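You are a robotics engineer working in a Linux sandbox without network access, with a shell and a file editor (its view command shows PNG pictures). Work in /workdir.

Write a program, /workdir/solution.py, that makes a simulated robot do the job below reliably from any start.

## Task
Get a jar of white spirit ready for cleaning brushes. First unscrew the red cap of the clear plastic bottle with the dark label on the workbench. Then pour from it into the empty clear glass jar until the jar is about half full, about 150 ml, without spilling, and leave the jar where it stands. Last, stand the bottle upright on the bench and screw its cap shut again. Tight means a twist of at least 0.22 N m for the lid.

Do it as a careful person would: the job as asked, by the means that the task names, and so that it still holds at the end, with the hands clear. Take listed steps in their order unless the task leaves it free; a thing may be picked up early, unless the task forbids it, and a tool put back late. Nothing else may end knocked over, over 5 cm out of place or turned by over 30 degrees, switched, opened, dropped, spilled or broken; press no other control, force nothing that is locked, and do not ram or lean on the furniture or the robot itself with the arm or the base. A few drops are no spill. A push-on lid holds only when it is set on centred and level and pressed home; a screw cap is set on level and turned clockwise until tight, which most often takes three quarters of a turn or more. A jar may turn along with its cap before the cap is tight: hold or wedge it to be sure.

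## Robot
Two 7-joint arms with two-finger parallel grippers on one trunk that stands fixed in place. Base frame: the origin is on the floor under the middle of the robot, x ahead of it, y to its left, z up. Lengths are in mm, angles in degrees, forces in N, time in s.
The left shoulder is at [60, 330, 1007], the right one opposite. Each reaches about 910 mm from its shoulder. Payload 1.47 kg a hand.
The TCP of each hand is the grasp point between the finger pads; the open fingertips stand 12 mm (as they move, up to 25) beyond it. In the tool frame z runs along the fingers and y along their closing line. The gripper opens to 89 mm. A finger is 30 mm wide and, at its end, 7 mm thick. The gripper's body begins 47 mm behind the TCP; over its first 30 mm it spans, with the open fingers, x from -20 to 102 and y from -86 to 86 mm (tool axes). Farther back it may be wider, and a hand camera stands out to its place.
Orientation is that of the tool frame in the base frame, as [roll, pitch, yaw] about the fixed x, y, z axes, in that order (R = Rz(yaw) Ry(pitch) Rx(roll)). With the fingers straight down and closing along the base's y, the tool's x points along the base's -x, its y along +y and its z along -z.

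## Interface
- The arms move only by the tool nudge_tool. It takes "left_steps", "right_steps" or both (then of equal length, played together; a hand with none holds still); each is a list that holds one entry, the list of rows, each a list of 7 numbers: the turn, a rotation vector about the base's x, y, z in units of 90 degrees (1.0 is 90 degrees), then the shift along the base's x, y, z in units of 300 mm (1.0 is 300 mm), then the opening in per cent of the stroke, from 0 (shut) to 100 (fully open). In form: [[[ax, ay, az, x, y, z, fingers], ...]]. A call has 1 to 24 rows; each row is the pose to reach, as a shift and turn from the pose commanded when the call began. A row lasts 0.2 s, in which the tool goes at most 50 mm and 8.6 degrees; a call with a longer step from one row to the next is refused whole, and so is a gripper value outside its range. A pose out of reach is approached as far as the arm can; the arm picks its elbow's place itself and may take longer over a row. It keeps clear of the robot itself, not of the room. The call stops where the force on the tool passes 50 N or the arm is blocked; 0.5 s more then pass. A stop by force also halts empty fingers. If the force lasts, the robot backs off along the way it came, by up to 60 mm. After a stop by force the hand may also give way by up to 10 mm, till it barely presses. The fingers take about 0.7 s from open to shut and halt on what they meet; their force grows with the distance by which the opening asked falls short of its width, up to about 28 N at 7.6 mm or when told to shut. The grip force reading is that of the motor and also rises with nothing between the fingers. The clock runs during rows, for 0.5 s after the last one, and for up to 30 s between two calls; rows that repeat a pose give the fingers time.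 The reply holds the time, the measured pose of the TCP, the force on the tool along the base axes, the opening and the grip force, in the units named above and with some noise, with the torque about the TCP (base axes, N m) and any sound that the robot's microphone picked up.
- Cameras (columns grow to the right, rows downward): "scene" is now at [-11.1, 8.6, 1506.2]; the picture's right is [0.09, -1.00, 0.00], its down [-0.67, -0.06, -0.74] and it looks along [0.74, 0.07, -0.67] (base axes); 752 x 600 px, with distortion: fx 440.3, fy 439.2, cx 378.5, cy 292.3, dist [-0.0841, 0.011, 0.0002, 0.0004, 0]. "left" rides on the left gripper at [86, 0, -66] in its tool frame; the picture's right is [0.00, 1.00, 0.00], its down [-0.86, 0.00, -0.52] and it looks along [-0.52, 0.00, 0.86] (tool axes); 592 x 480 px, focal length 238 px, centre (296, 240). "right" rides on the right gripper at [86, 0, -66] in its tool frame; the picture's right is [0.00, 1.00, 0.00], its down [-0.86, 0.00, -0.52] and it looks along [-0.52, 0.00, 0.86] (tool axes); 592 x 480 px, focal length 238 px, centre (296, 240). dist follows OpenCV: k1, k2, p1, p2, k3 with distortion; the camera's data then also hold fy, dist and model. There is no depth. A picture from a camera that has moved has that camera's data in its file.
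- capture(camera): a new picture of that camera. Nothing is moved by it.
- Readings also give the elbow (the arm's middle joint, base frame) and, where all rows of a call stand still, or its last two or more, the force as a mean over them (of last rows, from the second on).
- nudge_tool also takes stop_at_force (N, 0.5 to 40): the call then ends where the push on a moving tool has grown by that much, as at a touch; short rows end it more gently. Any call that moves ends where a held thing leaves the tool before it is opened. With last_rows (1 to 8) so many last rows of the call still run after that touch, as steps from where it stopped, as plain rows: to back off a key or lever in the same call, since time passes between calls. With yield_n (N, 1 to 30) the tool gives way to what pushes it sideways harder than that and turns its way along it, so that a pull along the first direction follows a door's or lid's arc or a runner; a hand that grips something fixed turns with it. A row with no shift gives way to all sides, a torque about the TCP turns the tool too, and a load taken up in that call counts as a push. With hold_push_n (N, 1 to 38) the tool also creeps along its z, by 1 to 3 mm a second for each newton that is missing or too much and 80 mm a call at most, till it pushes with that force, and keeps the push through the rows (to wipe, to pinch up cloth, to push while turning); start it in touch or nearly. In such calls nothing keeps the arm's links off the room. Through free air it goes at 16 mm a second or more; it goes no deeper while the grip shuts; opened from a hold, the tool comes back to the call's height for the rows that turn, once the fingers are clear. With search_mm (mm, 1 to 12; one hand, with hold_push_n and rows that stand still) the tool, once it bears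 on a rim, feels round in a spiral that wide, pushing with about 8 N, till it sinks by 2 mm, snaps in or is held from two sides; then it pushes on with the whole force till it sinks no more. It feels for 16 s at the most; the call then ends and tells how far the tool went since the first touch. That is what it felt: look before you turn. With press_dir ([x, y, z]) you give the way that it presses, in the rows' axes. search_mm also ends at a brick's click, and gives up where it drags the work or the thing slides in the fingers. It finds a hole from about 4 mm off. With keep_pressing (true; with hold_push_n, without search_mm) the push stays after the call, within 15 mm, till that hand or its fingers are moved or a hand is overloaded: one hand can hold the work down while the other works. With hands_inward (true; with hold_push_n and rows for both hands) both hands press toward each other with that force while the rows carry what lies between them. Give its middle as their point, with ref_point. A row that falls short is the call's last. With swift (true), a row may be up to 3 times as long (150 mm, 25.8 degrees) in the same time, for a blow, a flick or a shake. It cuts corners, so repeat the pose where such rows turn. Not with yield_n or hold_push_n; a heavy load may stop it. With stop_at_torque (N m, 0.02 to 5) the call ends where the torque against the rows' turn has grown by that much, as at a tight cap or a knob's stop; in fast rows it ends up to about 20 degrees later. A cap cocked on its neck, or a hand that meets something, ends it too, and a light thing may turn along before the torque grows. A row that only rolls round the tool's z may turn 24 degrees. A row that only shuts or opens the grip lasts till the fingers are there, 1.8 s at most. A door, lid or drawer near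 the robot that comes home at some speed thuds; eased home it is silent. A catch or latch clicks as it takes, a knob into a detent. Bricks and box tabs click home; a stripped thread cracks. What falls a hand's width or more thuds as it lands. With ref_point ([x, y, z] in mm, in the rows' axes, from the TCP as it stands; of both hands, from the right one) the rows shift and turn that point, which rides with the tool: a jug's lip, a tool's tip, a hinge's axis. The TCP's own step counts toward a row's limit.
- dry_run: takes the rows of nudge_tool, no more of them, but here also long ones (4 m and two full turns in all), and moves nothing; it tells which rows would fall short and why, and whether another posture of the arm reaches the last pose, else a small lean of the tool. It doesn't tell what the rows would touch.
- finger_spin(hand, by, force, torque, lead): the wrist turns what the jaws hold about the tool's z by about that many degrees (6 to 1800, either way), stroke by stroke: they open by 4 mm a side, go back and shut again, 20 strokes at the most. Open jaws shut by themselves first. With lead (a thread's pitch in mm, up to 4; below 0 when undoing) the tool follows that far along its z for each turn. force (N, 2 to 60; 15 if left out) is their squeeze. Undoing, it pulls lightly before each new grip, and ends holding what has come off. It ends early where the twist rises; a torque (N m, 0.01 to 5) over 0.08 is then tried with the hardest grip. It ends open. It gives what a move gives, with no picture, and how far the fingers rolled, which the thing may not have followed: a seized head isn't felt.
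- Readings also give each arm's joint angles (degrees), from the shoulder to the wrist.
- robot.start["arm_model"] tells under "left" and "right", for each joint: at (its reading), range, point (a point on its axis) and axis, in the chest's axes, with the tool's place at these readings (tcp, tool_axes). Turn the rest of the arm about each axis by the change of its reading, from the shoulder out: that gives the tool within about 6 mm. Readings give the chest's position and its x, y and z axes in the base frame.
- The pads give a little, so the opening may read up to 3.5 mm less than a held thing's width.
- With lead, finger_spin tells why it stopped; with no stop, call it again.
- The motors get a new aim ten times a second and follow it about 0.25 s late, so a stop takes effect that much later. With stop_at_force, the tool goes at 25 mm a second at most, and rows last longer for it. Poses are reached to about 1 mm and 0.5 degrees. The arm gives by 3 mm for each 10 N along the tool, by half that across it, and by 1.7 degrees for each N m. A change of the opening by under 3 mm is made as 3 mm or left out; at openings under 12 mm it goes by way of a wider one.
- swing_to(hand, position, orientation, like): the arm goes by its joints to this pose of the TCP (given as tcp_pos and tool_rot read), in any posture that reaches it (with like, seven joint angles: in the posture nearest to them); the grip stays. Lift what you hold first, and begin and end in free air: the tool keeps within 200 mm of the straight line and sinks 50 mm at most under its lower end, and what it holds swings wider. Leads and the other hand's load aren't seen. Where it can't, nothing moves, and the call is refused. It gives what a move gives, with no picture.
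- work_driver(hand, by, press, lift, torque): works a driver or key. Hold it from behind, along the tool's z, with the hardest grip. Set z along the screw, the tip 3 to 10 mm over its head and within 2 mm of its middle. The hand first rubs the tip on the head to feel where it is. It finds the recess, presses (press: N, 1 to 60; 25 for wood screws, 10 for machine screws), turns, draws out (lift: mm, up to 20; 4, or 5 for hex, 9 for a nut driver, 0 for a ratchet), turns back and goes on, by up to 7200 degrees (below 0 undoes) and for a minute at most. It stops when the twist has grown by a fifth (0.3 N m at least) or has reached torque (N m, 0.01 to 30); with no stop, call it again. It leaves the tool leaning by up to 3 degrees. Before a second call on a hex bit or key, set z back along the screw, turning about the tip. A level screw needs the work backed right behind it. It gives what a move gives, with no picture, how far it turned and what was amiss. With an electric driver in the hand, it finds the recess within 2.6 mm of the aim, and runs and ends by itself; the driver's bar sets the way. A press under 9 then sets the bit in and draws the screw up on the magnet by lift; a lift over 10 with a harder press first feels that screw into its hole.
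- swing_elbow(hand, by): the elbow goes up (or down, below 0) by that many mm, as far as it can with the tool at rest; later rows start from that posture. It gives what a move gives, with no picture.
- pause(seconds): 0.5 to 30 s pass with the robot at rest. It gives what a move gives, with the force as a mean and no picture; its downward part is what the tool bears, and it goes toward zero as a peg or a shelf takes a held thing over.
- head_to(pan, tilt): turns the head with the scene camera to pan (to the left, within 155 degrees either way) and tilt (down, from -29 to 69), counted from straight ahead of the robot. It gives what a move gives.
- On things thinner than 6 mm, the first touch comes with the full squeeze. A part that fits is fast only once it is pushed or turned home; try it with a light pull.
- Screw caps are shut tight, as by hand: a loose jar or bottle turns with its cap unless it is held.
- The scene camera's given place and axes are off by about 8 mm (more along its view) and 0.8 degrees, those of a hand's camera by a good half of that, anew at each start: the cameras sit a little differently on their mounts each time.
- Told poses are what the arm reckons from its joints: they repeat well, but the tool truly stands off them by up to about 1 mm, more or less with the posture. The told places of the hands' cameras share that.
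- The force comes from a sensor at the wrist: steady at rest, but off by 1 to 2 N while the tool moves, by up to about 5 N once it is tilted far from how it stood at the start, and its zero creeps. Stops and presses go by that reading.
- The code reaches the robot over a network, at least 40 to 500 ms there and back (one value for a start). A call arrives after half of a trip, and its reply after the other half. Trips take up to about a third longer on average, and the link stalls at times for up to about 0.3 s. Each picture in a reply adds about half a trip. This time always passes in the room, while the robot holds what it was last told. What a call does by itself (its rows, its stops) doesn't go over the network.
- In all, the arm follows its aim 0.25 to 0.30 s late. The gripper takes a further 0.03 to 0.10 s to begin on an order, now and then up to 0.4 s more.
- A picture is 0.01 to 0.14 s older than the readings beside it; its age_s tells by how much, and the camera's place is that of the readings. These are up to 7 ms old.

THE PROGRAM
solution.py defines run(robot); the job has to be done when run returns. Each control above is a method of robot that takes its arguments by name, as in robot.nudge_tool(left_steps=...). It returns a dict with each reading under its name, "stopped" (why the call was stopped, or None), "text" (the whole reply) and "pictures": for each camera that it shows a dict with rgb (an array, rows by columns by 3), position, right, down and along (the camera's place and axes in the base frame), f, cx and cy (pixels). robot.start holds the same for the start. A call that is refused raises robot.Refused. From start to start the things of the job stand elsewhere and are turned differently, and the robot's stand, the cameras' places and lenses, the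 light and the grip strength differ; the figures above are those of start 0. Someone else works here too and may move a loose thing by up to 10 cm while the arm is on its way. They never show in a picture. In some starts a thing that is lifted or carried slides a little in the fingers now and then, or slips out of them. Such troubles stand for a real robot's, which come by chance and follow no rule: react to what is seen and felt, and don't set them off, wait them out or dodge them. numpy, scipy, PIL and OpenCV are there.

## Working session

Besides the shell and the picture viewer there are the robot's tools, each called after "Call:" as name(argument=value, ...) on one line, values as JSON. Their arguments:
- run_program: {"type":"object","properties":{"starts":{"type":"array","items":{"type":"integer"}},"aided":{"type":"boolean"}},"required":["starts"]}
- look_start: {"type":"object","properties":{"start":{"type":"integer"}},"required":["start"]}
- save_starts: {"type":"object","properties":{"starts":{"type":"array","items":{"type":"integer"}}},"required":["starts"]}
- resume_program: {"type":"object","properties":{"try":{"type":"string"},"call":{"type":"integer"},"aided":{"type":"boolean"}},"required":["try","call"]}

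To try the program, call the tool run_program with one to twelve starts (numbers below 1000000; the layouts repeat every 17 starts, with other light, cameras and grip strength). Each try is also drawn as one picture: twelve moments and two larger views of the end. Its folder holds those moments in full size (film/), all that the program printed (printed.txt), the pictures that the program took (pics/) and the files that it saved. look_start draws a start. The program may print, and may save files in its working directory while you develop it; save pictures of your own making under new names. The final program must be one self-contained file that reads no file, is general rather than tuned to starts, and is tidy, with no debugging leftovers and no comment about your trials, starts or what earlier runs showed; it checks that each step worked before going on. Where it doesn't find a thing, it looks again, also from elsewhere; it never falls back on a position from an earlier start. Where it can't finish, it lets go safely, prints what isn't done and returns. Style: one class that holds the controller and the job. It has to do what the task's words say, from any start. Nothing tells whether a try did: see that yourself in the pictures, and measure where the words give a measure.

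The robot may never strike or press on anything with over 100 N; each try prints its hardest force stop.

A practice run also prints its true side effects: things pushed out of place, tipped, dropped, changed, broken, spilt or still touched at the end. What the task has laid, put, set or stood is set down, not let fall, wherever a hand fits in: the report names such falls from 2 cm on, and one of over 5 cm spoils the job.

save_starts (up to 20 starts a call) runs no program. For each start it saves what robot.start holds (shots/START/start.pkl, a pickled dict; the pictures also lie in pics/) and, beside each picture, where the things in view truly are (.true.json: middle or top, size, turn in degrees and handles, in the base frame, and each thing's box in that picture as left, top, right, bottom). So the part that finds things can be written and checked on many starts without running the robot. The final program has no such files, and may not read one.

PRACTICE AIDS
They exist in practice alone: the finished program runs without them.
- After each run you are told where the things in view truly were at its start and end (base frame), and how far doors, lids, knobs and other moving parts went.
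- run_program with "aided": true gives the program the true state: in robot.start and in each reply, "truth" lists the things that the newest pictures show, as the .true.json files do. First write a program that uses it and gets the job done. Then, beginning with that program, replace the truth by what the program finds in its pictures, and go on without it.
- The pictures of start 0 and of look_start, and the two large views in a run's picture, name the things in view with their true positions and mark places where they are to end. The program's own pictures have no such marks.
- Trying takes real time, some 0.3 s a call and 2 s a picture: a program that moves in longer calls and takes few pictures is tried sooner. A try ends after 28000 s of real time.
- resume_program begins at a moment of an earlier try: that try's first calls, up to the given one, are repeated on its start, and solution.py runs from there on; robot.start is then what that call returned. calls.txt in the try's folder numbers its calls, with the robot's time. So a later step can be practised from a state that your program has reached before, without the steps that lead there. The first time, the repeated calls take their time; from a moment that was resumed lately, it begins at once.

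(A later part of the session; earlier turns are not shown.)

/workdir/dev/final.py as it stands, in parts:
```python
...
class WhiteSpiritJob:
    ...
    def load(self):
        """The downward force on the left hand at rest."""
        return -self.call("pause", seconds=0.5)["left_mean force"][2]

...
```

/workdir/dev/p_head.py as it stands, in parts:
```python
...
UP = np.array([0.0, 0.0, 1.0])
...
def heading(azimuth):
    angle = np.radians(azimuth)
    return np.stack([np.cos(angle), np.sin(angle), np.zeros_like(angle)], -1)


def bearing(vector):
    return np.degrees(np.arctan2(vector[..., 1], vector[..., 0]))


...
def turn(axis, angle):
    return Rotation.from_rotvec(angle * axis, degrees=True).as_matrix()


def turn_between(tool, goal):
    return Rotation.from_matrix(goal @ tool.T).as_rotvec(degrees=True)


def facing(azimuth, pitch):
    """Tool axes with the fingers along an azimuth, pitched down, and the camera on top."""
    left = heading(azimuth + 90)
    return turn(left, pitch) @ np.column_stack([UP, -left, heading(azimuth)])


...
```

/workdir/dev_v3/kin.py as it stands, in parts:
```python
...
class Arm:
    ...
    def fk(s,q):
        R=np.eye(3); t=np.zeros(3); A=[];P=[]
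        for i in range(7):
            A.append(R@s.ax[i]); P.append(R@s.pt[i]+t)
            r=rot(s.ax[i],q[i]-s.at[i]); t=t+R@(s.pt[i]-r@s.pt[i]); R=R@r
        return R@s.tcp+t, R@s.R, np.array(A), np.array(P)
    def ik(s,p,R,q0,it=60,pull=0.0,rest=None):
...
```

View /tmp/a.png

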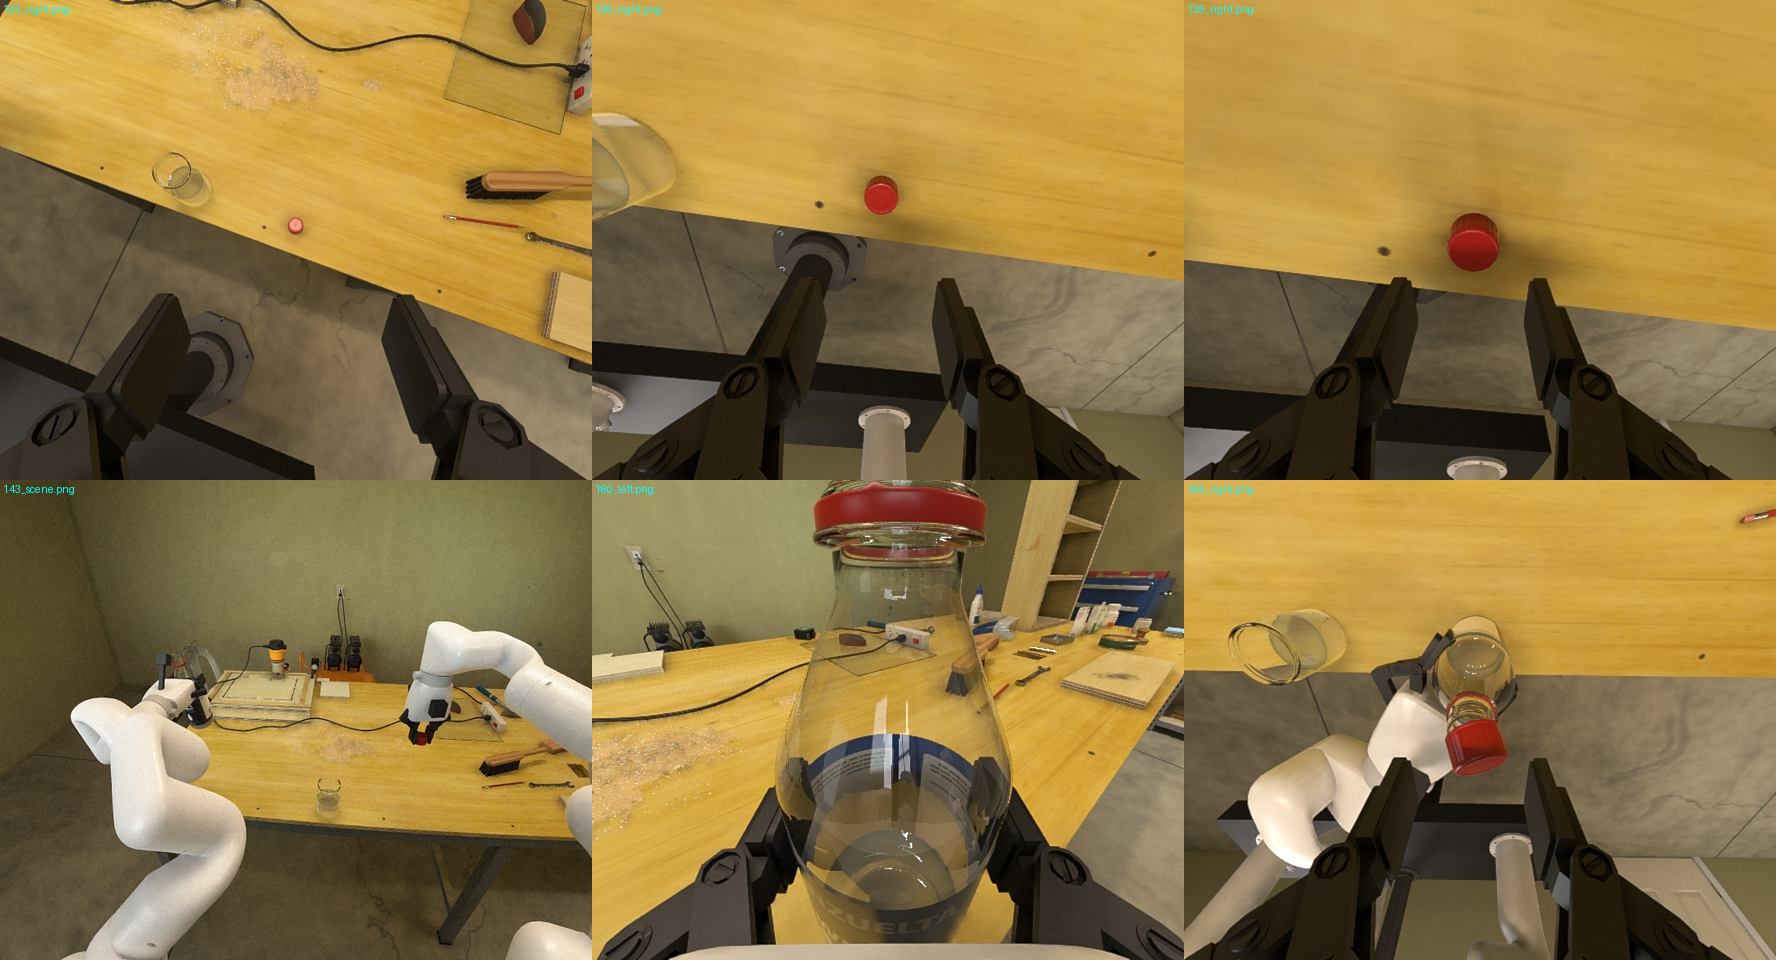

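```bash
cd /workdir; grep -n "^#1[01][0-9] \|^#12[0-9] \|Not done\|Trying" runs/012_start17/printed.txt | cut -c1-230 | tail -32; python3 - <<'E'
import pickle,glob
f=sorted(glob.glob('shots/*/start.pkl'))[0]
s=pickle.load(open(f,'rb'))
print(s['arm_model']['right'].keys()); print(s['arm_model']['right']['range'])
E
sed -n 1,60p dev/kin.py; cat dev/ed.py
```

```text
158:#100 [13s] t=150.8 nudge_tool left p=[704.8, 127.7, 1087.9] F=[0.7, 1.4, -3.8] w=72.7/34.6 q=[50, 62, -76, 101, -24, -84, 72]
159:#101 [3s] t=150.8 capture scene TRUE bottle=[711, 122, 1051]/15 sh jar=[646, 0, 834]/0 lid=[652, -231, 1070]/0
161:#102 [8s] t=153.8 nudge_tool left p=[547.1, -150.8, 1094.7] F=[0.5, 1.3, -3.5] w=72.7/34.6 q=[103, 61, -84, 119, -8, -50, 65]
162:#103 [3s] t=153.8 capture left TRUE bottle=[553, -156, 1058]/15 sh jar=[646, 0, 834]/0 lid=[652, -231, 1070]/0
164:#104 [8s] t=157.2 nudge_tool left p=[667.2, -241.2, 959.1] F=[0.8, 1.4, -3.3] w=72.7/34.6 q=[75, 88, -76, 73, 12, -37, 68]
165:#105 [6s] t=160.0 nudge_tool left p=[667.2, -241.7, 941.1] F=[0.9, 1.5, -3.1] w=72.7/34.6 q=[75, 91, -76, 72, 15, -36, 66] STOP: stopped in row 10 (left hand): the force on the tool changed by as much as was asked
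166:#106 [4s] t=161.4 nudge_tool left p=[667.2, -241.6, 941.1] F=[0.69, 1.42, -1.84] w=88.6/34.6 q=[75, 91, -76, 72, 16, -36, 66]
167:#107 [2s] t=161.4 capture left TRUE bottle=[700, -265, 901]/0 sh jar=[646, 0, 834]/0 lid=[652, -231, 1070]/0
169:#108 [2s] t=161.4 capture left TRUE bottle=[700, -265, 901]/0 sh jar=[646, 0, 834]/0 lid=[652, -231, 1070]/0
173:#109 [3s] t=163.6 nudge_tool left p=[651.2, -233.1, 910.3] F=[0.6, 1.4, -1.0] w=88.6/34.6 q=[78, 95, -75, 76, 22, -39, 64]
174:#110 [4s] t=165.3 nudge_tool left p=[651.1, -232.6, 910.1] F=[0.43, 1.54, -0.97] w=0.0/34.6 q=[78, 95, -75, 76, 22, -39, 64]
175:Not done: standing the bottle, as the bottle is not between the fingers.
176:#111 [13s] t=170.9 nudge_tool right p=[651.6, -232.1, 1012.7] F=[-0.5, 0.0, -0.4] w=0.0/33.5 q=[-33, 44, 70, 73, -40, 89, -159]
177:#112 [14s] t=175.8 nudge_tool right p=[651.5, -230.2, 962.7] F=[-0.8, 0.3, 0.2] w=0.0/33.5 q=[-35, 45, 68, 80, -42, 82, -157] STOP: stopped in row 21 (right hand): the force on the tool changed by as much as was asked
178:#113 [3s] t=177.1 nudge_tool right p=[651.6, -231.3, 963.2] F=[-0.7, 0.74, 0.54] w=0.0/52.9 q=[-35, 45, 68, 80, -42, 82, -157]
179:#114 [4s] t=178.5 nudge_tool right p=[651.9, -232.0, 1032.4] F=[-0.3, -0.1, -0.4] w=0.0/52.9 q=[-31, 42, 68, 69, -39, 92, -160]
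180:#115 [8s] t=181.7 nudge_tool right p=[651.7, -230.7, 1032.6] F=[-0.7, 0.4, -0.1] w=0.0/52.9 q=[-16, 30, 38, 71, -18, 85, 10]
181:#116 [8s] t=184.4 nudge_tool right p=[519.5, -281.7, 1190.7] F=[0.7, -2.3, -1.2] w=0.0/88.9 q=[-30, -32, 22, 123, 36, 54, -39]
182:#117 [3s] t=186.1 nudge_tool left p=[651.0, -232.6, 910.2] F=[0.65, 1.46, -1.41] w=88.6/88.9 q=[78, 94, -75, 76, 22, -39, 64] {'heard': 'thud'}
183:#118 [2s] t=187.5 nudge_tool left p=[595.2, -190.2, 910.4] F=[0.4, 1.3, -1.2] w=88.6/88.9 q=[90, 90, -70, 99, 20, -50, 64]
184:#119 [8s] t=192.3 nudge_tool left p=[679.3, 400.5, 1191.2] F=[0.0, 2.0, 0.0] w=88.6/88.9 q=[55, 41, -93, 122, -32, -62, 66]
dict_keys(['at', 'range', 'point', 'axis', 'slides', 'tcp', 'tool_axes'])
[[-175.0, 175.0], [-116.0, 118.0], [-175.0, 175.0], [-3.0, 181.0], [-175.0, 175.0], [-95.0, 178.0], [-175.0, 175.0]]
import numpy as np, pickle
from scipy.spatial.transform import Rotation as Rot
def rot(axis, a):
    x,y,z=axis; c,s=np.cos(a),np.sin(a); t=1-c
    return np.array([[t*x*x+c,t*x*y-s*z,t*x*z+s*y],[t*x*y+s*z,t*y*y+c,t*y*z-s*x],[t*x*z-s*y,t*y*z+s*x,t*z*z+c]])
class Arm:
    def __init__(s,start,hand):
        m=start['arm_model'][hand]; o=np.array(start['chest position'])
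        s.at=np.radians(m['at']); s.ax=np.array(m['axis']); s.ax/=np.linalg.norm(s.ax,axis=1)[:,None]
        s.pt=np.array(m['point'])+o; s.tcp=np.array(m['tcp'])+o; s.R=np.array(m['tool_axes']).T; s.rng=np.radians(m['range'])
    def fk(s,q):
        R=np.eye(3); t=np.zeros(3); A=[];P=[]
        for i in range(7):
            A.append(R@s.ax[i]); P.append(R@s.pt[i]+t)
            r=rot(s.ax[i],q[i]-s.at[i]); t=t+R@(s.pt[i]-r@s.pt[i]); R=R@r
        return R@s.tcp+t, R@s.R, np.array(A), np.array(P)
    def ik(s,p,R,q0,it=60,pull=0.0,rest=None):
        q=np.array(q0,float)
        for k in range(it):
            t,Rq,A,P=s.fk(q)
            e=np.r_[(p-t)/300,Rot.from_matrix(R@Rq.T).as_rotvec()]
            if np.linalg.norm(e)<1e-3 and not pull: break
            J=np.vstack([np.cross(A,t-P).T/300,A.T])
            Ji=J.T@np.linalg.inv(J@J.T+1e-3*np.eye(6))
            dq=Ji@e
            if pull: dq+=pull*(np.eye(7)-Ji@J)@(rest-q)
            dq*=min(1,0.4/max(1e-9,np.abs(dq).max()))
            q=np.clip(q+dq,s.rng[:,0],s.rng[:,1])
        return q,np.linalg.norm(e)
def side(az,roll=0):
    z=np.array([np.cos(np.radians(az)),np.sin(np.radians(az)),0]); x=np.array([0,0,1.]); 
    return rot(z,np.radians(roll))@np.c_[x,np.cross(z,x),z]
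if __name__=='__main__':
    np.set_printoptions(precision=0,suppress=True,linewidth=200)
    st=pickle.load(open('shots/0/start.pkl','rb'))
    a=Arm(st,'right')
    print(a.fk(np.radians([-48.2, -59.6, 51.0, 160.1, 159.8, 35.9, -120.4]))[0])
    for h in ('right','left'):
        t,R,A,P=Arm(st,h).fk(np.zeros(7)); print(t,R.round(2),A.round(2),P,sep='\n')
    rng=np.random.default_rng(0)
    for p,az in [((841,-271,900),0),((600,-330,900),0),((640,150,900),25),((800,189,920),15)]:
        print(p,az); S=[]
        for k in range(150):
            q,e=a.ik(np.array(p),side(az),rng.uniform(a.rng[:,0],a.rng[:,1]))
            if e<2e-3: S.append(np.r_[np.degrees(q),a.fk(q)[3][3],a.fk(q)[3][4]])
        S=np.array(S); S=S[(S[:,9]>1000)&(S[:,5]>0)]
        print(S[np.argsort(S[:,8])][::max(1,len(S)//14)])
def sub(path, old, new, n=1):
    s=open(path).read(); assert s.count(old)==n,(path,old,s.count(old)); open(path,'w').write(s.replace(old,new))
def between(path, a, b, new):
    s=open(path).read(); i=s.index(a); j=s.index(b,i); open(path,'w').write(s[:i]+new+s[j:])
H,M,S,J,L=('dev/p_%s.py'%n for n in 'head move see job log'.split())
```

```bash
cd /workdir; cat > dev/t_flip.py <<'E'
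import sys; sys.path.insert(0,'dev')
from kin import *
exec(open('dev/p_head.py').read().split('class White')[0])
np.set_printoptions(precision=0,suppress=True,linewidth=200)
st=pickle.load(open('shots/0/start.pkl','rb')); a=Arm(st,'right')
L=np.array([60,330,1007.]); R=np.array([60,-330,1007.])
def follow(q,p0,T0,stops):
    out=[]
    for p,T in stops:
        tw=turn_between(T0,T); worst=0
        for s in np.linspace(0,1,25)[1:]:
            q,e=a.ik(p0+s*(p-p0),turn(tw,s)@T0,q,it=30); worst=max(worst,e)
        p0,T0=p,T; out.append((np.degrees(q),worst,a.fk(q)[3][3]))
    return out
for b in ((651,-232),(600,-164),(600,-300),(655,-100),(560,-200)):
  b=np.array([*b,780.]); azl=bearing(b-L)
  for off in (105,):
   for sign in (1,-1):
    az=azl+off; grip=b+249*UP; aside=grip+50*UP-130*heading(az)
    first,half,last=(facing(az,p)@turn(UP,sign*r) for p,r in ((20,180),(0,90),(-20,0)))
    V=facing(bearing(b-R),90); q,e=a.ik(b+320*UP,V,np.radians([-21,29,45,70,-20,89,11]))
    out=follow(q,b+320*UP,V,[(aside+60*UP,facing(az,45)@turn(UP,sign*90)),(aside,first),(grip,first),(aside,first),(aside,half),(aside,last),(grip,last),(aside+60*UP,facing(az,20)),(b+320*UP,V)])
    print(b,round(az),sign)
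    for q,w,el in out: print('   ',q,round(w,3),el)
E
python3 dev/t_flip.py
```

```text
[ 651. -232.  780.] 61 1
    [-64.  -1.  45. 101.  46.  76.  -1.] 0.0 [ 109. -345. 1300.]
    [-67.   4.  42. 116.  72.  76.  63.] 0.0 [ 116. -371. 1296.]
    [-52.  16.  49. 114.  75.  52.  62.] 0.0 [ 162. -397. 1279.]
    [-67.   4.  42. 116.  72.  76.  63.] 0.0 [ 116. -371. 1296.]
    [-69.  13.  42. 120.  84.  84. -39.] 0.001 [ 130. -412. 1284.]
    [ -68.   25.   42.  121.   92.   93. -140.] 0.001 [ 152. -466. 1255.]
    [ -52.   38.   45.  116.   99.   78. -151.] 0.0 [ 217. -471. 1217.]
    [ -66.    0.   39.  111.   72.   81. -109.] 0.001 [ 108. -354. 1300.]
    [-16.  35.  47.  54. -25.  99.  12.] 0.0 [ 263. -346. 1225.]
[ 651. -232.  780.] 61 -1
    [ -53.   -0.   34.  101.   46.   76. -175.] 0.106 [ 108. -346. 1300.]
    [ 105. -116.  -51.  118.  -74.   75. -175.] 0.748 [ 169. -589.  908.]
    [ 114. -116.  -64.  115.  -82.   58. -175.] 0.482 [ 214. -561.  899.]
    [ 105. -116.  -51.  118.  -74.   75. -175.] 0.482 [ 169. -589.  908.]
    [  88. -116.  -74.  124.  -46.   44. -140.] 0.437 [ 103. -602.  893.]
    [  85. -116.  -83.  128.  -12.   31.  -83.] 0.001 [  89. -600.  886.]
    [ 104. -116.  -86.  122.   -7.   19.  -97.] 0.001 [ 175. -575.  882.]
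    [ 82. -67. -74. 117.  -5.  44. -63.] 0.001 [  73. -597. 1137.]
    [ 162.  -38. -126.   54.  -30.  100.   14.] 0.0 [ 267. -354. 1220.]
[ 600. -164.  780.] 63 1
    [-52. -15.  34. 113.  55.  78.  -3.] 0.0 [  61. -284. 1301.]
    [-55. -11.  33. 130.  80.  79.  62.] 0.0 [  76. -303. 1303.]
    [-45.   3.  46. 125.  88.  54.  58.] 0.0 [ 123. -340. 1298.]
    [-55. -11.  33. 130.  80.  79.  62.] 0.0 [  76. -303. 1303.]
    [-55.  -3.  30. 134.  93.  89. -42.] 0.001 [ 100. -341. 1302.]
    [ -54.   10.   30.  136.  101.  101. -144.] 0.001 [ 139. -394. 1287.]
    [ -40.   25.   36.  128.  110.   85. -156.] 0.0 [ 205. -411. 1254.]
    [ -52.  -15.   28.  125.   79.   83. -110.] 0.001 [  62. -292. 1302.]
    [-23.  30.  61.  69. -26.  95.  15.] 0.001 [ 234. -354. 1248.]
[ 600. -164.  780.] 63 -1
    [ -20.  -13.    6.  114.   48.   72. -175.] 0.061 [  50. -320. 1304.]
    [  97. -116.  -59.  132.  -74.   67. -175.] 0.391 [ 141. -597.  903.]
    [ 111. -116.  -71.  125.  -87.   52. -175.] 0.389 [ 205. -564.  894.]
    [  97. -116.  -59.  132.  -74.   67. -175.] 0.391 [ 141. -597.  903.]
    [  84. -115.  -80.  138.  -51.   35. -133.] 0.349 [  81. -604.  893.]
    [  81. -116.  -88.  142.  -15.   21.  -82.] 0.001 [  69. -599.  880.]
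    [ 104. -116.  -90.  134.   -4.    7. -103.] 0.003 [ 174. -573.  879.]
    [ 74. -62. -67. 131.   4.  36. -65.] 0.0 [  39. -583. 1162.]
    [ 56.  29. -59.  69.  25.  94. -14.] 0.0 [ 190. -217. 1250.]
[ 600. -300.  780.] 56 1
    [-62. -11.  28. 110.  51.  83.  -7.] 0.001 [  77. -309. 1303.]
    [-65.  -5.  26. 125.  73.  85.  60.] 0.0 [  90. -338. 1303.]
    [-55.   2.  38. 125.  82.  63.  57.] 0.0 [ 117. -355. 1298.]
    [-65.  -5.  27. 125.  73.  85.  60.] 0.0 [  90. -338. 1303.]
    [-65.   3.  24. 129.  85.  94. -41.] 0.001 [ 106. -378. 1297.]
    [ -65.   15.   24.  130.   93.  105. -141.] 0.001 [ 130. -430. 1279.]
    [ -53.   25.   31.  127.  103.   91. -152.] 0.0 [ 181. -443. 1254.]
    [ -63.   -9.   23.  119.   72.   89. -113.] 0.001 [  80. -324. 1304.]
    [-44.  23.  63.  77. -21.  91.  13.] 0.0 [ 193. -392. 1266.]
[ 600. -300.  780.] 56 -1
    [ -17.  -10.  -12.  110.   44.   78. -175.] 0.141 [  58. -340. 1305.]
    [  87. -116.  -54.  128.  -69.   75. -175.] 0.48 [  88. -609.  906.]
    [  96. -116.  -69.  126.  -80.   57. -175.] 0.479 [ 138. -595.  896.]
    [  87. -116.  -54.  128.  -69.   75. -175.] 0.48 [  88. -609.  906.]
    [  70. -115.  -77.  133.  -40.   45. -141.] 0.438 [  16. -602.  894.]
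    [  66. -113.  -87.  137.   -6.   33.  -86.] 0.001 [  -1. -599.  896.]
    [  86. -116.  -91.  134.   -8.   18.  -96.] 0.001 [  94. -596.  878.]
    [ 65. -70. -68. 126.  -4.  47. -62.] 0.001 [ -11. -594. 1126.]
    [ 52.  26. -67.  77.  23.  92. -15.] 0.0 [ 187. -245. 1263.]
[ 655. -100.  780.] 69 1
    [ 12.  87.  32.  -3.  18. 155.  45.] 1.682 [ 343. -244.  975.]
    [ 22. 107.  54.  -3.  46. 156. 147.] 2.317 [ 295. -187.  892.]
    [ 33. 115.  51.  -3.  47. 150. 152.] 2.595 [ 249. -159.  852.]
    [ 23. 111.  53.  -3.  52. 155. 153.] 2.583 [ 285. -187.  874.]
    [ 74. 118.  89.  -3.  88. 151.  89.] 3.596 [ 82. -67. 869.]
    [  56.  118.  -95.  122. -122.  118.  -55.] 5.029 [ 250. -143.  874.]
    [  68.  118.  -93.  113. -130.  104.  -70.] 0.001 [ 208. -109.  872.]
    [  33.  108. -129.  115. -153.  142.  -46.] 0.001 [ 325. -209.  947.]
    [  20.   65. -175.   17. -175.  131.   -0.] 0.206 [ 292. -250. 1176.]
[ 655. -100.  780.] 69 -1
    [ -19.    2.   15.   98.   45.   70. -175.] 0.011 [ 124. -337. 1298.]
    [  -0.    5.  -10.  115.   78.   72. -175.] 2.102 [ 135. -340. 1295.]
    [ -48.  118.  118.  109.  -88.   57. -175.] 2.105 [ 276. -500.  891.]
    [ -59.  118.  129.  116.  -79.   72. -175.] 0.467 [ 235. -545.  899.]
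    [ -74.  118.  107.  122.  -56.   40. -134.] 0.403 [ 182. -572.  883.]
    [-77. 118.  98. 126. -20.  25. -80.] 0.001 [ 168. -575.  876.]
    [-57. 118.  97. 117. -12.  14. -96.] 0.001 [ 246. -521.  875.]
    [-82.  65. 104. 116.  -7.  38. -60.] 0.001 [ 147. -580. 1144.]
    [ 13.  46.  26.  31. -19. 106.   6.] 0.03 [ 291. -252. 1178.]
[ 560. -200.  780.] 58 1
    [-49. -24.  23. 121.  55.  82.  -4.] 0.001 [  25. -258. 1294.]
    [-53. -20.  22. 138.  79.  84.  61.] 0.0 [  42. -273. 1299.]
    [-45.  -9.  39. 136.  93.  62.  57.] 0.0 [  78. -302. 1303.]
    [-53. -20.  22. 139.  79.  84.  61.] 0.0 [  42. -273. 1299.]
    [-51. -11.  18. 143.  91.  94. -43.] 0.001 [  67. -313. 1304.]
    [ -51.    2.   18.  145.   99.  107. -145.] 0.001 [ 110. -367. 1298.]
    [ -39.   16.   28.  139.  113.   93. -157.] 0.0 [ 172. -388. 1277.]
    [ -50.  -23.   18.  133.   77.   87. -111.] 0.001 [  28. -266. 1296.]
    [-104.  -25.  100.   84.   24.   91.  -17.] 0.0 [ 142. -216. 1269.]
[ 560. -200.  780.] 58 -1
    [  -8.  -23.   -8.  123.   43.   71. -175.] 0.015 [  -4. -329. 1298.]
    [  83. -116.  -62.  141.  -70.   66. -175.] 0.383 [  74. -608.  901.]
    [  99. -116.  -75.  136.  -87.   50. -175.] 0.379 [ 151. -589.  891.]
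    [  83. -116.  -62.  141.  -70.   66. -175.] 0.383 [  74. -608.  901.]
    [  68. -113.  -83.  148.  -47.   34. -134.] 0.343 [   9. -602.  896.]
    [  65. -115.  -92.  152.  -12.   22.  -84.] 0.001 [  -3. -593.  882.]
    [  91. -116.  -94.  145.   -5.    4. -103.] 0.007 [ 118. -590.  875.]
    [ 60. -66. -60. 140.   4.  37. -63.] 0.0 [ -29. -576. 1148.]
    [ 51.  11. -41.  85.   7.  87.  -5.] 0.0 [ 146. -280. 1288.]
```

```bash
cd /workdir; for s in 36 22 21 24; do echo == $s; grep -n -A14 "cap_offset" runs/012_start$s/printed.txt | tail -15 | cut -c1-330; grep -B1 -A1 "come off" runs/012_start$s/printed.txt | cut -c1-330; done
```

```text
== 36
156:    cap_offset [ 1.5 -0.1  2.1]
157-#99 [3s] t=139.8 nudge_tool right p=[621.6, -118.4, 1050.4] F=[0.6, -0.2, -0.1] w=73.3/34.3 q=[-19, 43, 70, 66, -40, 94, -161]
158-#100 [6s] t=143.0 nudge_tool right p=[621.6, -118.7, 1030.7] F=[0.1, 0.3, 0.5] w=73.3/34.3 q=[-21, 43, 70, 70, -40, 91, -160] STOP: stopped in row 11 (right hand): the force on the tool changed by as much as was asked
159-#101 [2s] t=144.2 nudge_tool right p=[622.7, -118.8, 1030.9] F=[0.4, 0.0, 0.03] w=73.3/53.7 q=[-20, 43, 70, 70, -40, 92, -160]
160-#102 [2s] t=145.0 nudge_tool right p=[622.7, -119.0, 1036.1] F=[0.8, -0.5, -0.3] w=73.3/53.7 q=[-19, 43, 70, 68, -40, 93, -160]
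161-    seat_cap True
162-#103 [36s] t=162.8 finger_spin right p=[622.1, -118.4, 1033.6] F=[0.59, -0.32, 0.12] w=72.8/51.7 q=[3, 28, 26, 70, -12, 84, 39] STOP: the twist at the wrist rose to the torque asked for {'fingers rolled': 260.0, 'strokes': 3}
163-#104 [3s] t=163.8 nudge_tool right p=[623.6, -116.5, 1070.3] F=[0.7, -0.2, 0.2] w=72.8/51.7 q=[5, 31, 26, 61, -13, 92, 39]
164-#105 [2s] t=164.8 nudge_tool right p=[623.8, -116.3, 1070.6] F=[0.5, -0.6, -0.1] w=72.8/51.7 q=[4, 31, 28, 61, -14, 92, 21]
165-#106 [2s] t=164.8 capture right TRUE bottle=[622, -120, 902]/0 sh jar=[664, 284, 834]/0 lid=[622, -119, 1016]/0
166-    cap_height 0.9773067807988127
167-    screw_cap True
168-#107 [2s] t=165.9 nudge_tool right p=[623.8, -116.4, 1070.6] F=[0.47, -0.52, -0.03] w=72.8/51.7 q=[4, 31, 28, 61, -14, 92, 21]
169-#108 [2s] t=166.9 nudge_tool right p=[623.8, -116.4, 1070.5] F=[0.3, -0.5, 0.2] w=72.8/51.7 q=[4, 31, 28, 61, -14, 92, 20]
170-#109 [5s] t=169.1 nudge_tool right p=[520.0, -280.4, 1189.6] F=[0.8, 0.3, 0.0] w=72.8/88.4 q=[-11, -30, 10, 124, 24, 49, -31]
#36 [3s] t=50.6 nudge_tool right p=[621.7, -117.8, 1027.3] F=[0.5, 0.68, 0.11] w=72.8/34.3 q=[-18, 39, 62, 71, -34, 89, 19]
#37 [69s] t=81.8 finger_spin right p=[619.8, -118.4, 1036.1] F=[0.5, 0.1, -0.1] w=72.8/34.3 q=[-21, 44, 72, 69, -41, 93, -159] STOP: it has come off its thread and is still held {'fingers rolled': -361.0, 'strokes': 4}
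#38 [4s] t=83.0 nudge_tool right p=[619.7, -118.3, 1047.8] F=[0.9, -0.1, -0.1] w=72.8/34.3 q=[-20, 44, 72, 67, -41, 95, -160]
== 22
169:    cap_offset [ 0.8 -0.5  1.9]
170-#108 [4s] t=173.5 nudge_tool right p=[638.6, -135.5, 1051.6] F=[0.0, 0.1, -0.2] w=73.2/34.4 q=[-16, 43, 64, 61, -38, 95, -164]
171-#109 [5s] t=175.3 nudge_tool right p=[639.0, -135.8, 1045.3] F=[0.2, -0.1, -0.5] w=73.2/34.4 q=[-16, 43, 64, 63, -38, 94, -164] STOP: stopped in row 6 (right hand): the force on the tool changed by as much as was asked
172-#110 [49s] t=193.6 nudge_tool right p=[638.1, -136.3, 1030.1] F=[-0.52, -0.52, 7.1] w=72.8/34.4 q=[-18, 42, 63, 67, -36, 90, -164] {'the right tool went since the first touch': [-0.4, -0.7, 0.1]}
173-#111 [4s] t=195.4 nudge_tool right p=[637.9, -136.8, 1030.0] F=[0.17, -0.01, -0.21] w=72.8/53.6 q=[-18, 42, 63, 67, -36, 90, -164]
174-#112 [2s] t=196.3 nudge_tool right p=[638.4, -137.5, 1030.2] F=[0.3, -0.1, -0.3] w=72.8/53.6 q=[-18, 42, 63, 66, -37, 92, -164]
175-    seat_cap True
176-#113 [39s] t=214.1 finger_spin right p=[639.0, -135.9, 1027.6] F=[0.13, -0.2, -0.5] w=72.8/51.6 q=[5, 30, 20, 68, -10, 84, 36] STOP: the twist at the wrist rose to the torque asked for {'fingers rolled': 261.0, 'strokes': 3}
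177-#114 [4s] t=215.6 nudge_tool right p=[639.1, -136.4, 1070.1] F=[0.0, -0.2, -0.4] w=72.8/54.4 q=[7, 32, 20, 57, -11, 93, 36]
178-#115 [2s] t=216.6 nudge_tool right p=[639.2, -136.9, 1070.1] F=[0.2, -0.1, -0.5] w=72.8/54.4 q=[6, 32, 22, 57, -12, 93, 20]
179-#116 [1s] t=216.6 capture right TRUE bottle=[639, -136, 902]/0 sh jar=[547, 304, 834]/0 lid=[639, -136, 1016]/0
180-    cap_height 1.4580025208121015
181-    screw_cap True
182-#117 [3s] t=218.1 nudge_tool right p=[639.1, -136.5, 1070.4] F=[0.14, 0.0, -0.46] w=72.8/54.4 q=[6, 32, 22, 57, -12, 93, 21]
183-#118 [2s] t=219.2 nudge_tool right p=[639.1, -136.5, 1070.4] F=[0.1, 0.2, -0.6] w=72.8/54.4 q=[6, 32, 22, 57, -12, 93, 20]
#44 [3s] t=71.1 nudge_tool right p=[622.1, -117.9, 1026.8] F=[0.06, -0.03, 0.22] w=74.0/34.4 q=[-14, 36, 54, 72, -28, 86, 15]
#45 [69s] t=102.2 finger_spin right p=[620.7, -120.2, 1035.5] F=[0.4, 0.1, -0.3] w=73.6/34.4 q=[-20, 41, 67, 70, -37, 91, -161] STOP: it has come off its thread and is still held {'fingers rolled': -361.0, 'strokes': 4}
#46 [5s] t=103.5 nudge_tool right p=[620.7, -120.5, 1047.3] F=[0.1, -0.2, -0.3] w=73.6/34.4 q=[-18, 41, 67, 67, -37, 93, -161]
== 21
153:    cap_offset [ 0.7  0.8 -1. ]
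154-#97 [3s] t=145.3 nudge_tool right p=[644.4, -186.1, 1051.4] F=[0.6, 0.9, 0.5] w=73.7/33.7 q=[-25, 42, 68, 66, -39, 94, -161]
155-#98 [6s] t=147.4 nudge_tool right p=[644.2, -185.8, 1042.5] F=[0.5, 1.0, 0.1] w=73.7/33.7 q=[-25, 42, 68, 68, -39, 93, -161] STOP: stopped in row 7 (right hand): the force on the tool changed by as much as was asked
156-#99 [52s] t=165.7 nudge_tool right p=[643.9, -185.6, 1027.2] F=[0.54, 0.19, 7.57] w=73.3/33.7 q=[-27, 41, 67, 72, -37, 89, -161] {'the right tool went since the first touch': [-0.7, 0.1, -0.1]}
157-#100 [4s] t=167.4 nudge_tool right p=[644.3, -185.7, 1027.2] F=[0.54, 0.76, 0.2] w=73.3/52.8 q=[-27, 41, 67, 72, -37, 89, -161]
158-#101 [2s] t=168.2 nudge_tool right p=[644.3, -185.7, 1029.1] F=[0.4, 1.0, -0.1] w=73.3/52.8 q=[-25, 42, 66, 70, -37, 91, -161]
159-    seat_cap True
160-#102 [41s] t=186.1 finger_spin right p=[644.8, -185.9, 1026.3] F=[0.47, 0.83, 0.05] w=73.3/50.8 q=[-2, 28, 23, 72, -10, 82, 38] STOP: the twist at the wrist rose to the torque asked for {'fingers rolled': 260.0, 'strokes': 3}
161-#103 [4s] t=187.5 nudge_tool right p=[646.4, -184.9, 1070.6] F=[0.3, 0.9, 0.1] w=73.3/53.9 q=[0, 30, 22, 61, -10, 91, 38]
162-#104 [2s] t=188.6 nudge_tool right p=[646.3, -184.6, 1070.6] F=[0.5, 0.9, 0.0] w=73.3/53.9 q=[-1, 31, 25, 60, -12, 92, 21]
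163-#105 [2s] t=188.6 capture right TRUE bottle=[645, -186, 902]/0 sh jar=[658, 14, 834]/0 lid=[645, -186, 1016]/0
164-    cap_height 2.1913848860340295
165-    screw_cap True
166-#106 [2s] t=189.8 nudge_tool right p=[646.4, -184.7, 1070.7] F=[0.54, 0.87, 0.07] w=73.3/53.9 q=[-1, 31, 25, 60, -12, 92, 21]
167-#107 [2s] t=190.9 nudge_tool right p=[646.4, -184.7, 1070.6] F=[0.5, 0.9, 0.1] w=73.3/53.9 q=[-1, 31, 25, 60, -12, 92, 20]
#36 [5s] t=58.5 nudge_tool right p=[641.7, -187.1, 1026.1] F=[0.28, 0.72, 0.44] w=74.8/34.1 q=[-24, 37, 59, 72, -31, 87, 16]
#37 [79s] t=89.8 finger_spin right p=[641.5, -187.8, 1034.2] F=[0.1, 0.5, -0.2] w=74.8/33.7 q=[-28, 42, 70, 71, -39, 91, -160] STOP: it has come off its thread and is still held {'fingers rolled': -361.0, 'strokes': 4}
#38 [4s] t=91.0 nudge_tool right p=[641.3, -187.4, 1046.6] F=[0.3, 0.3, 0.1] w=74.8/33.7 q=[-26, 42, 69, 68, -39, 93, -161]
== 24
159:    cap_offset [ 1.7 -1.   1.4]
160-#101 [5s] t=203.2 nudge_tool right p=[622.9, -118.4, 1051.5] F=[-0.2, -0.1, 0.2] w=74.8/34.4 q=[-16, 42, 66, 64, -38, 96, -161]
161-#102 [6s] t=205.3 nudge_tool right p=[623.0, -119.2, 1045.2] F=[0.2, -0.3, 0.1] w=74.8/34.4 q=[-17, 42, 66, 65, -38, 94, -161] STOP: stopped in row 6 (right hand): the force on the tool changed by as much as was asked
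162-#103 [23s] t=212.2 nudge_tool right p=[622.7, -120.8, 1029.5] F=[0.02, -0.34, 6.11] w=74.8/34.4 q=[-18, 42, 66, 69, -38, 92, -160] STOP: stopped in row 3 (right hand): it sank and bears again, or is held from two sides {'the right tool went since the first touch': [-0.3, -1.8, -15.4]}
163-#104 [5s] t=213.9 nudge_tool right p=[622.7, -120.7, 1029.6] F=[0.14, -0.11, -0.25] w=74.4/53.2 q=[-18, 42, 66, 69, -38, 92, -160]
164-#105 [3s] t=215.1 nudge_tool right p=[622.8, -119.8, 1034.5] F=[0.2, -0.3, -0.2] w=74.4/53.2 q=[-18, 42, 66, 68, -37, 92, -161]
165-    seat_cap True
166-#106 [51s] t=233.5 finger_spin right p=[623.1, -119.7, 1031.5] F=[0.1, -0.28, -0.37] w=74.4/51.6 q=[5, 28, 23, 71, -11, 84, 40] STOP: the twist at the wrist rose to the torque asked for {'fingers rolled': 260.0, 'strokes': 3}
167-#107 [5s] t=235.0 nudge_tool right p=[623.7, -119.9, 1069.1] F=[0.0, -0.3, -0.7] w=74.4/54.4 q=[6, 30, 23, 62, -11, 91, 40]
168-#108 [4s] t=236.5 nudge_tool right p=[623.7, -119.8, 1069.4] F=[0.0, -0.2, -0.2] w=74.4/54.4 q=[5, 30, 25, 62, -12, 91, 21]
169-#109 [2s] t=236.5 capture right TRUE bottle=[624, -121, 902]/0 sh jar=[778, 324, 834]/0 lid=[623, -120, 1016]/0
170-    cap_height 3.027161006643041
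171-    screw_cap True
172-#110 [4s] t=238.8 nudge_tool right p=[623.6, -119.6, 1069.5] F=[0.0, -0.18, -0.18] w=74.4/54.4 q=[5, 30, 25, 62, -12, 91, 21]
173-#111 [3s] t=240.3 nudge_tool right p=[623.5, -119.6, 1069.6] F=[0.1, -0.2, -0.3] w=74.4/54.4 q=[5, 30, 25, 62, -12, 91, 20]
#36 [4s] t=72.7 nudge_tool right p=[623.1, -119.0, 1026.7] F=[-0.5, 1.32, 0.51] w=75.2/34.4 q=[-18, 39, 62, 72, -33, 88, 18]
#37 [78s] t=104.6 finger_spin right p=[620.9, -118.8, 1034.5] F=[0.1, 0.0, -0.3] w=75.2/34.4 q=[-19, 44, 71, 68, -41, 94, -159] STOP: it has come off its thread and is still held {'fingers rolled': -361.0, 'strokes': 4}
#38 [5s] t=106.2 nudge_tool right p=[620.9, -118.9, 1047.0] F=[0.3, -0.2, -0.2] w=75.2/34.4 q=[-18, 44, 70, 66, -41, 96, -159]
```

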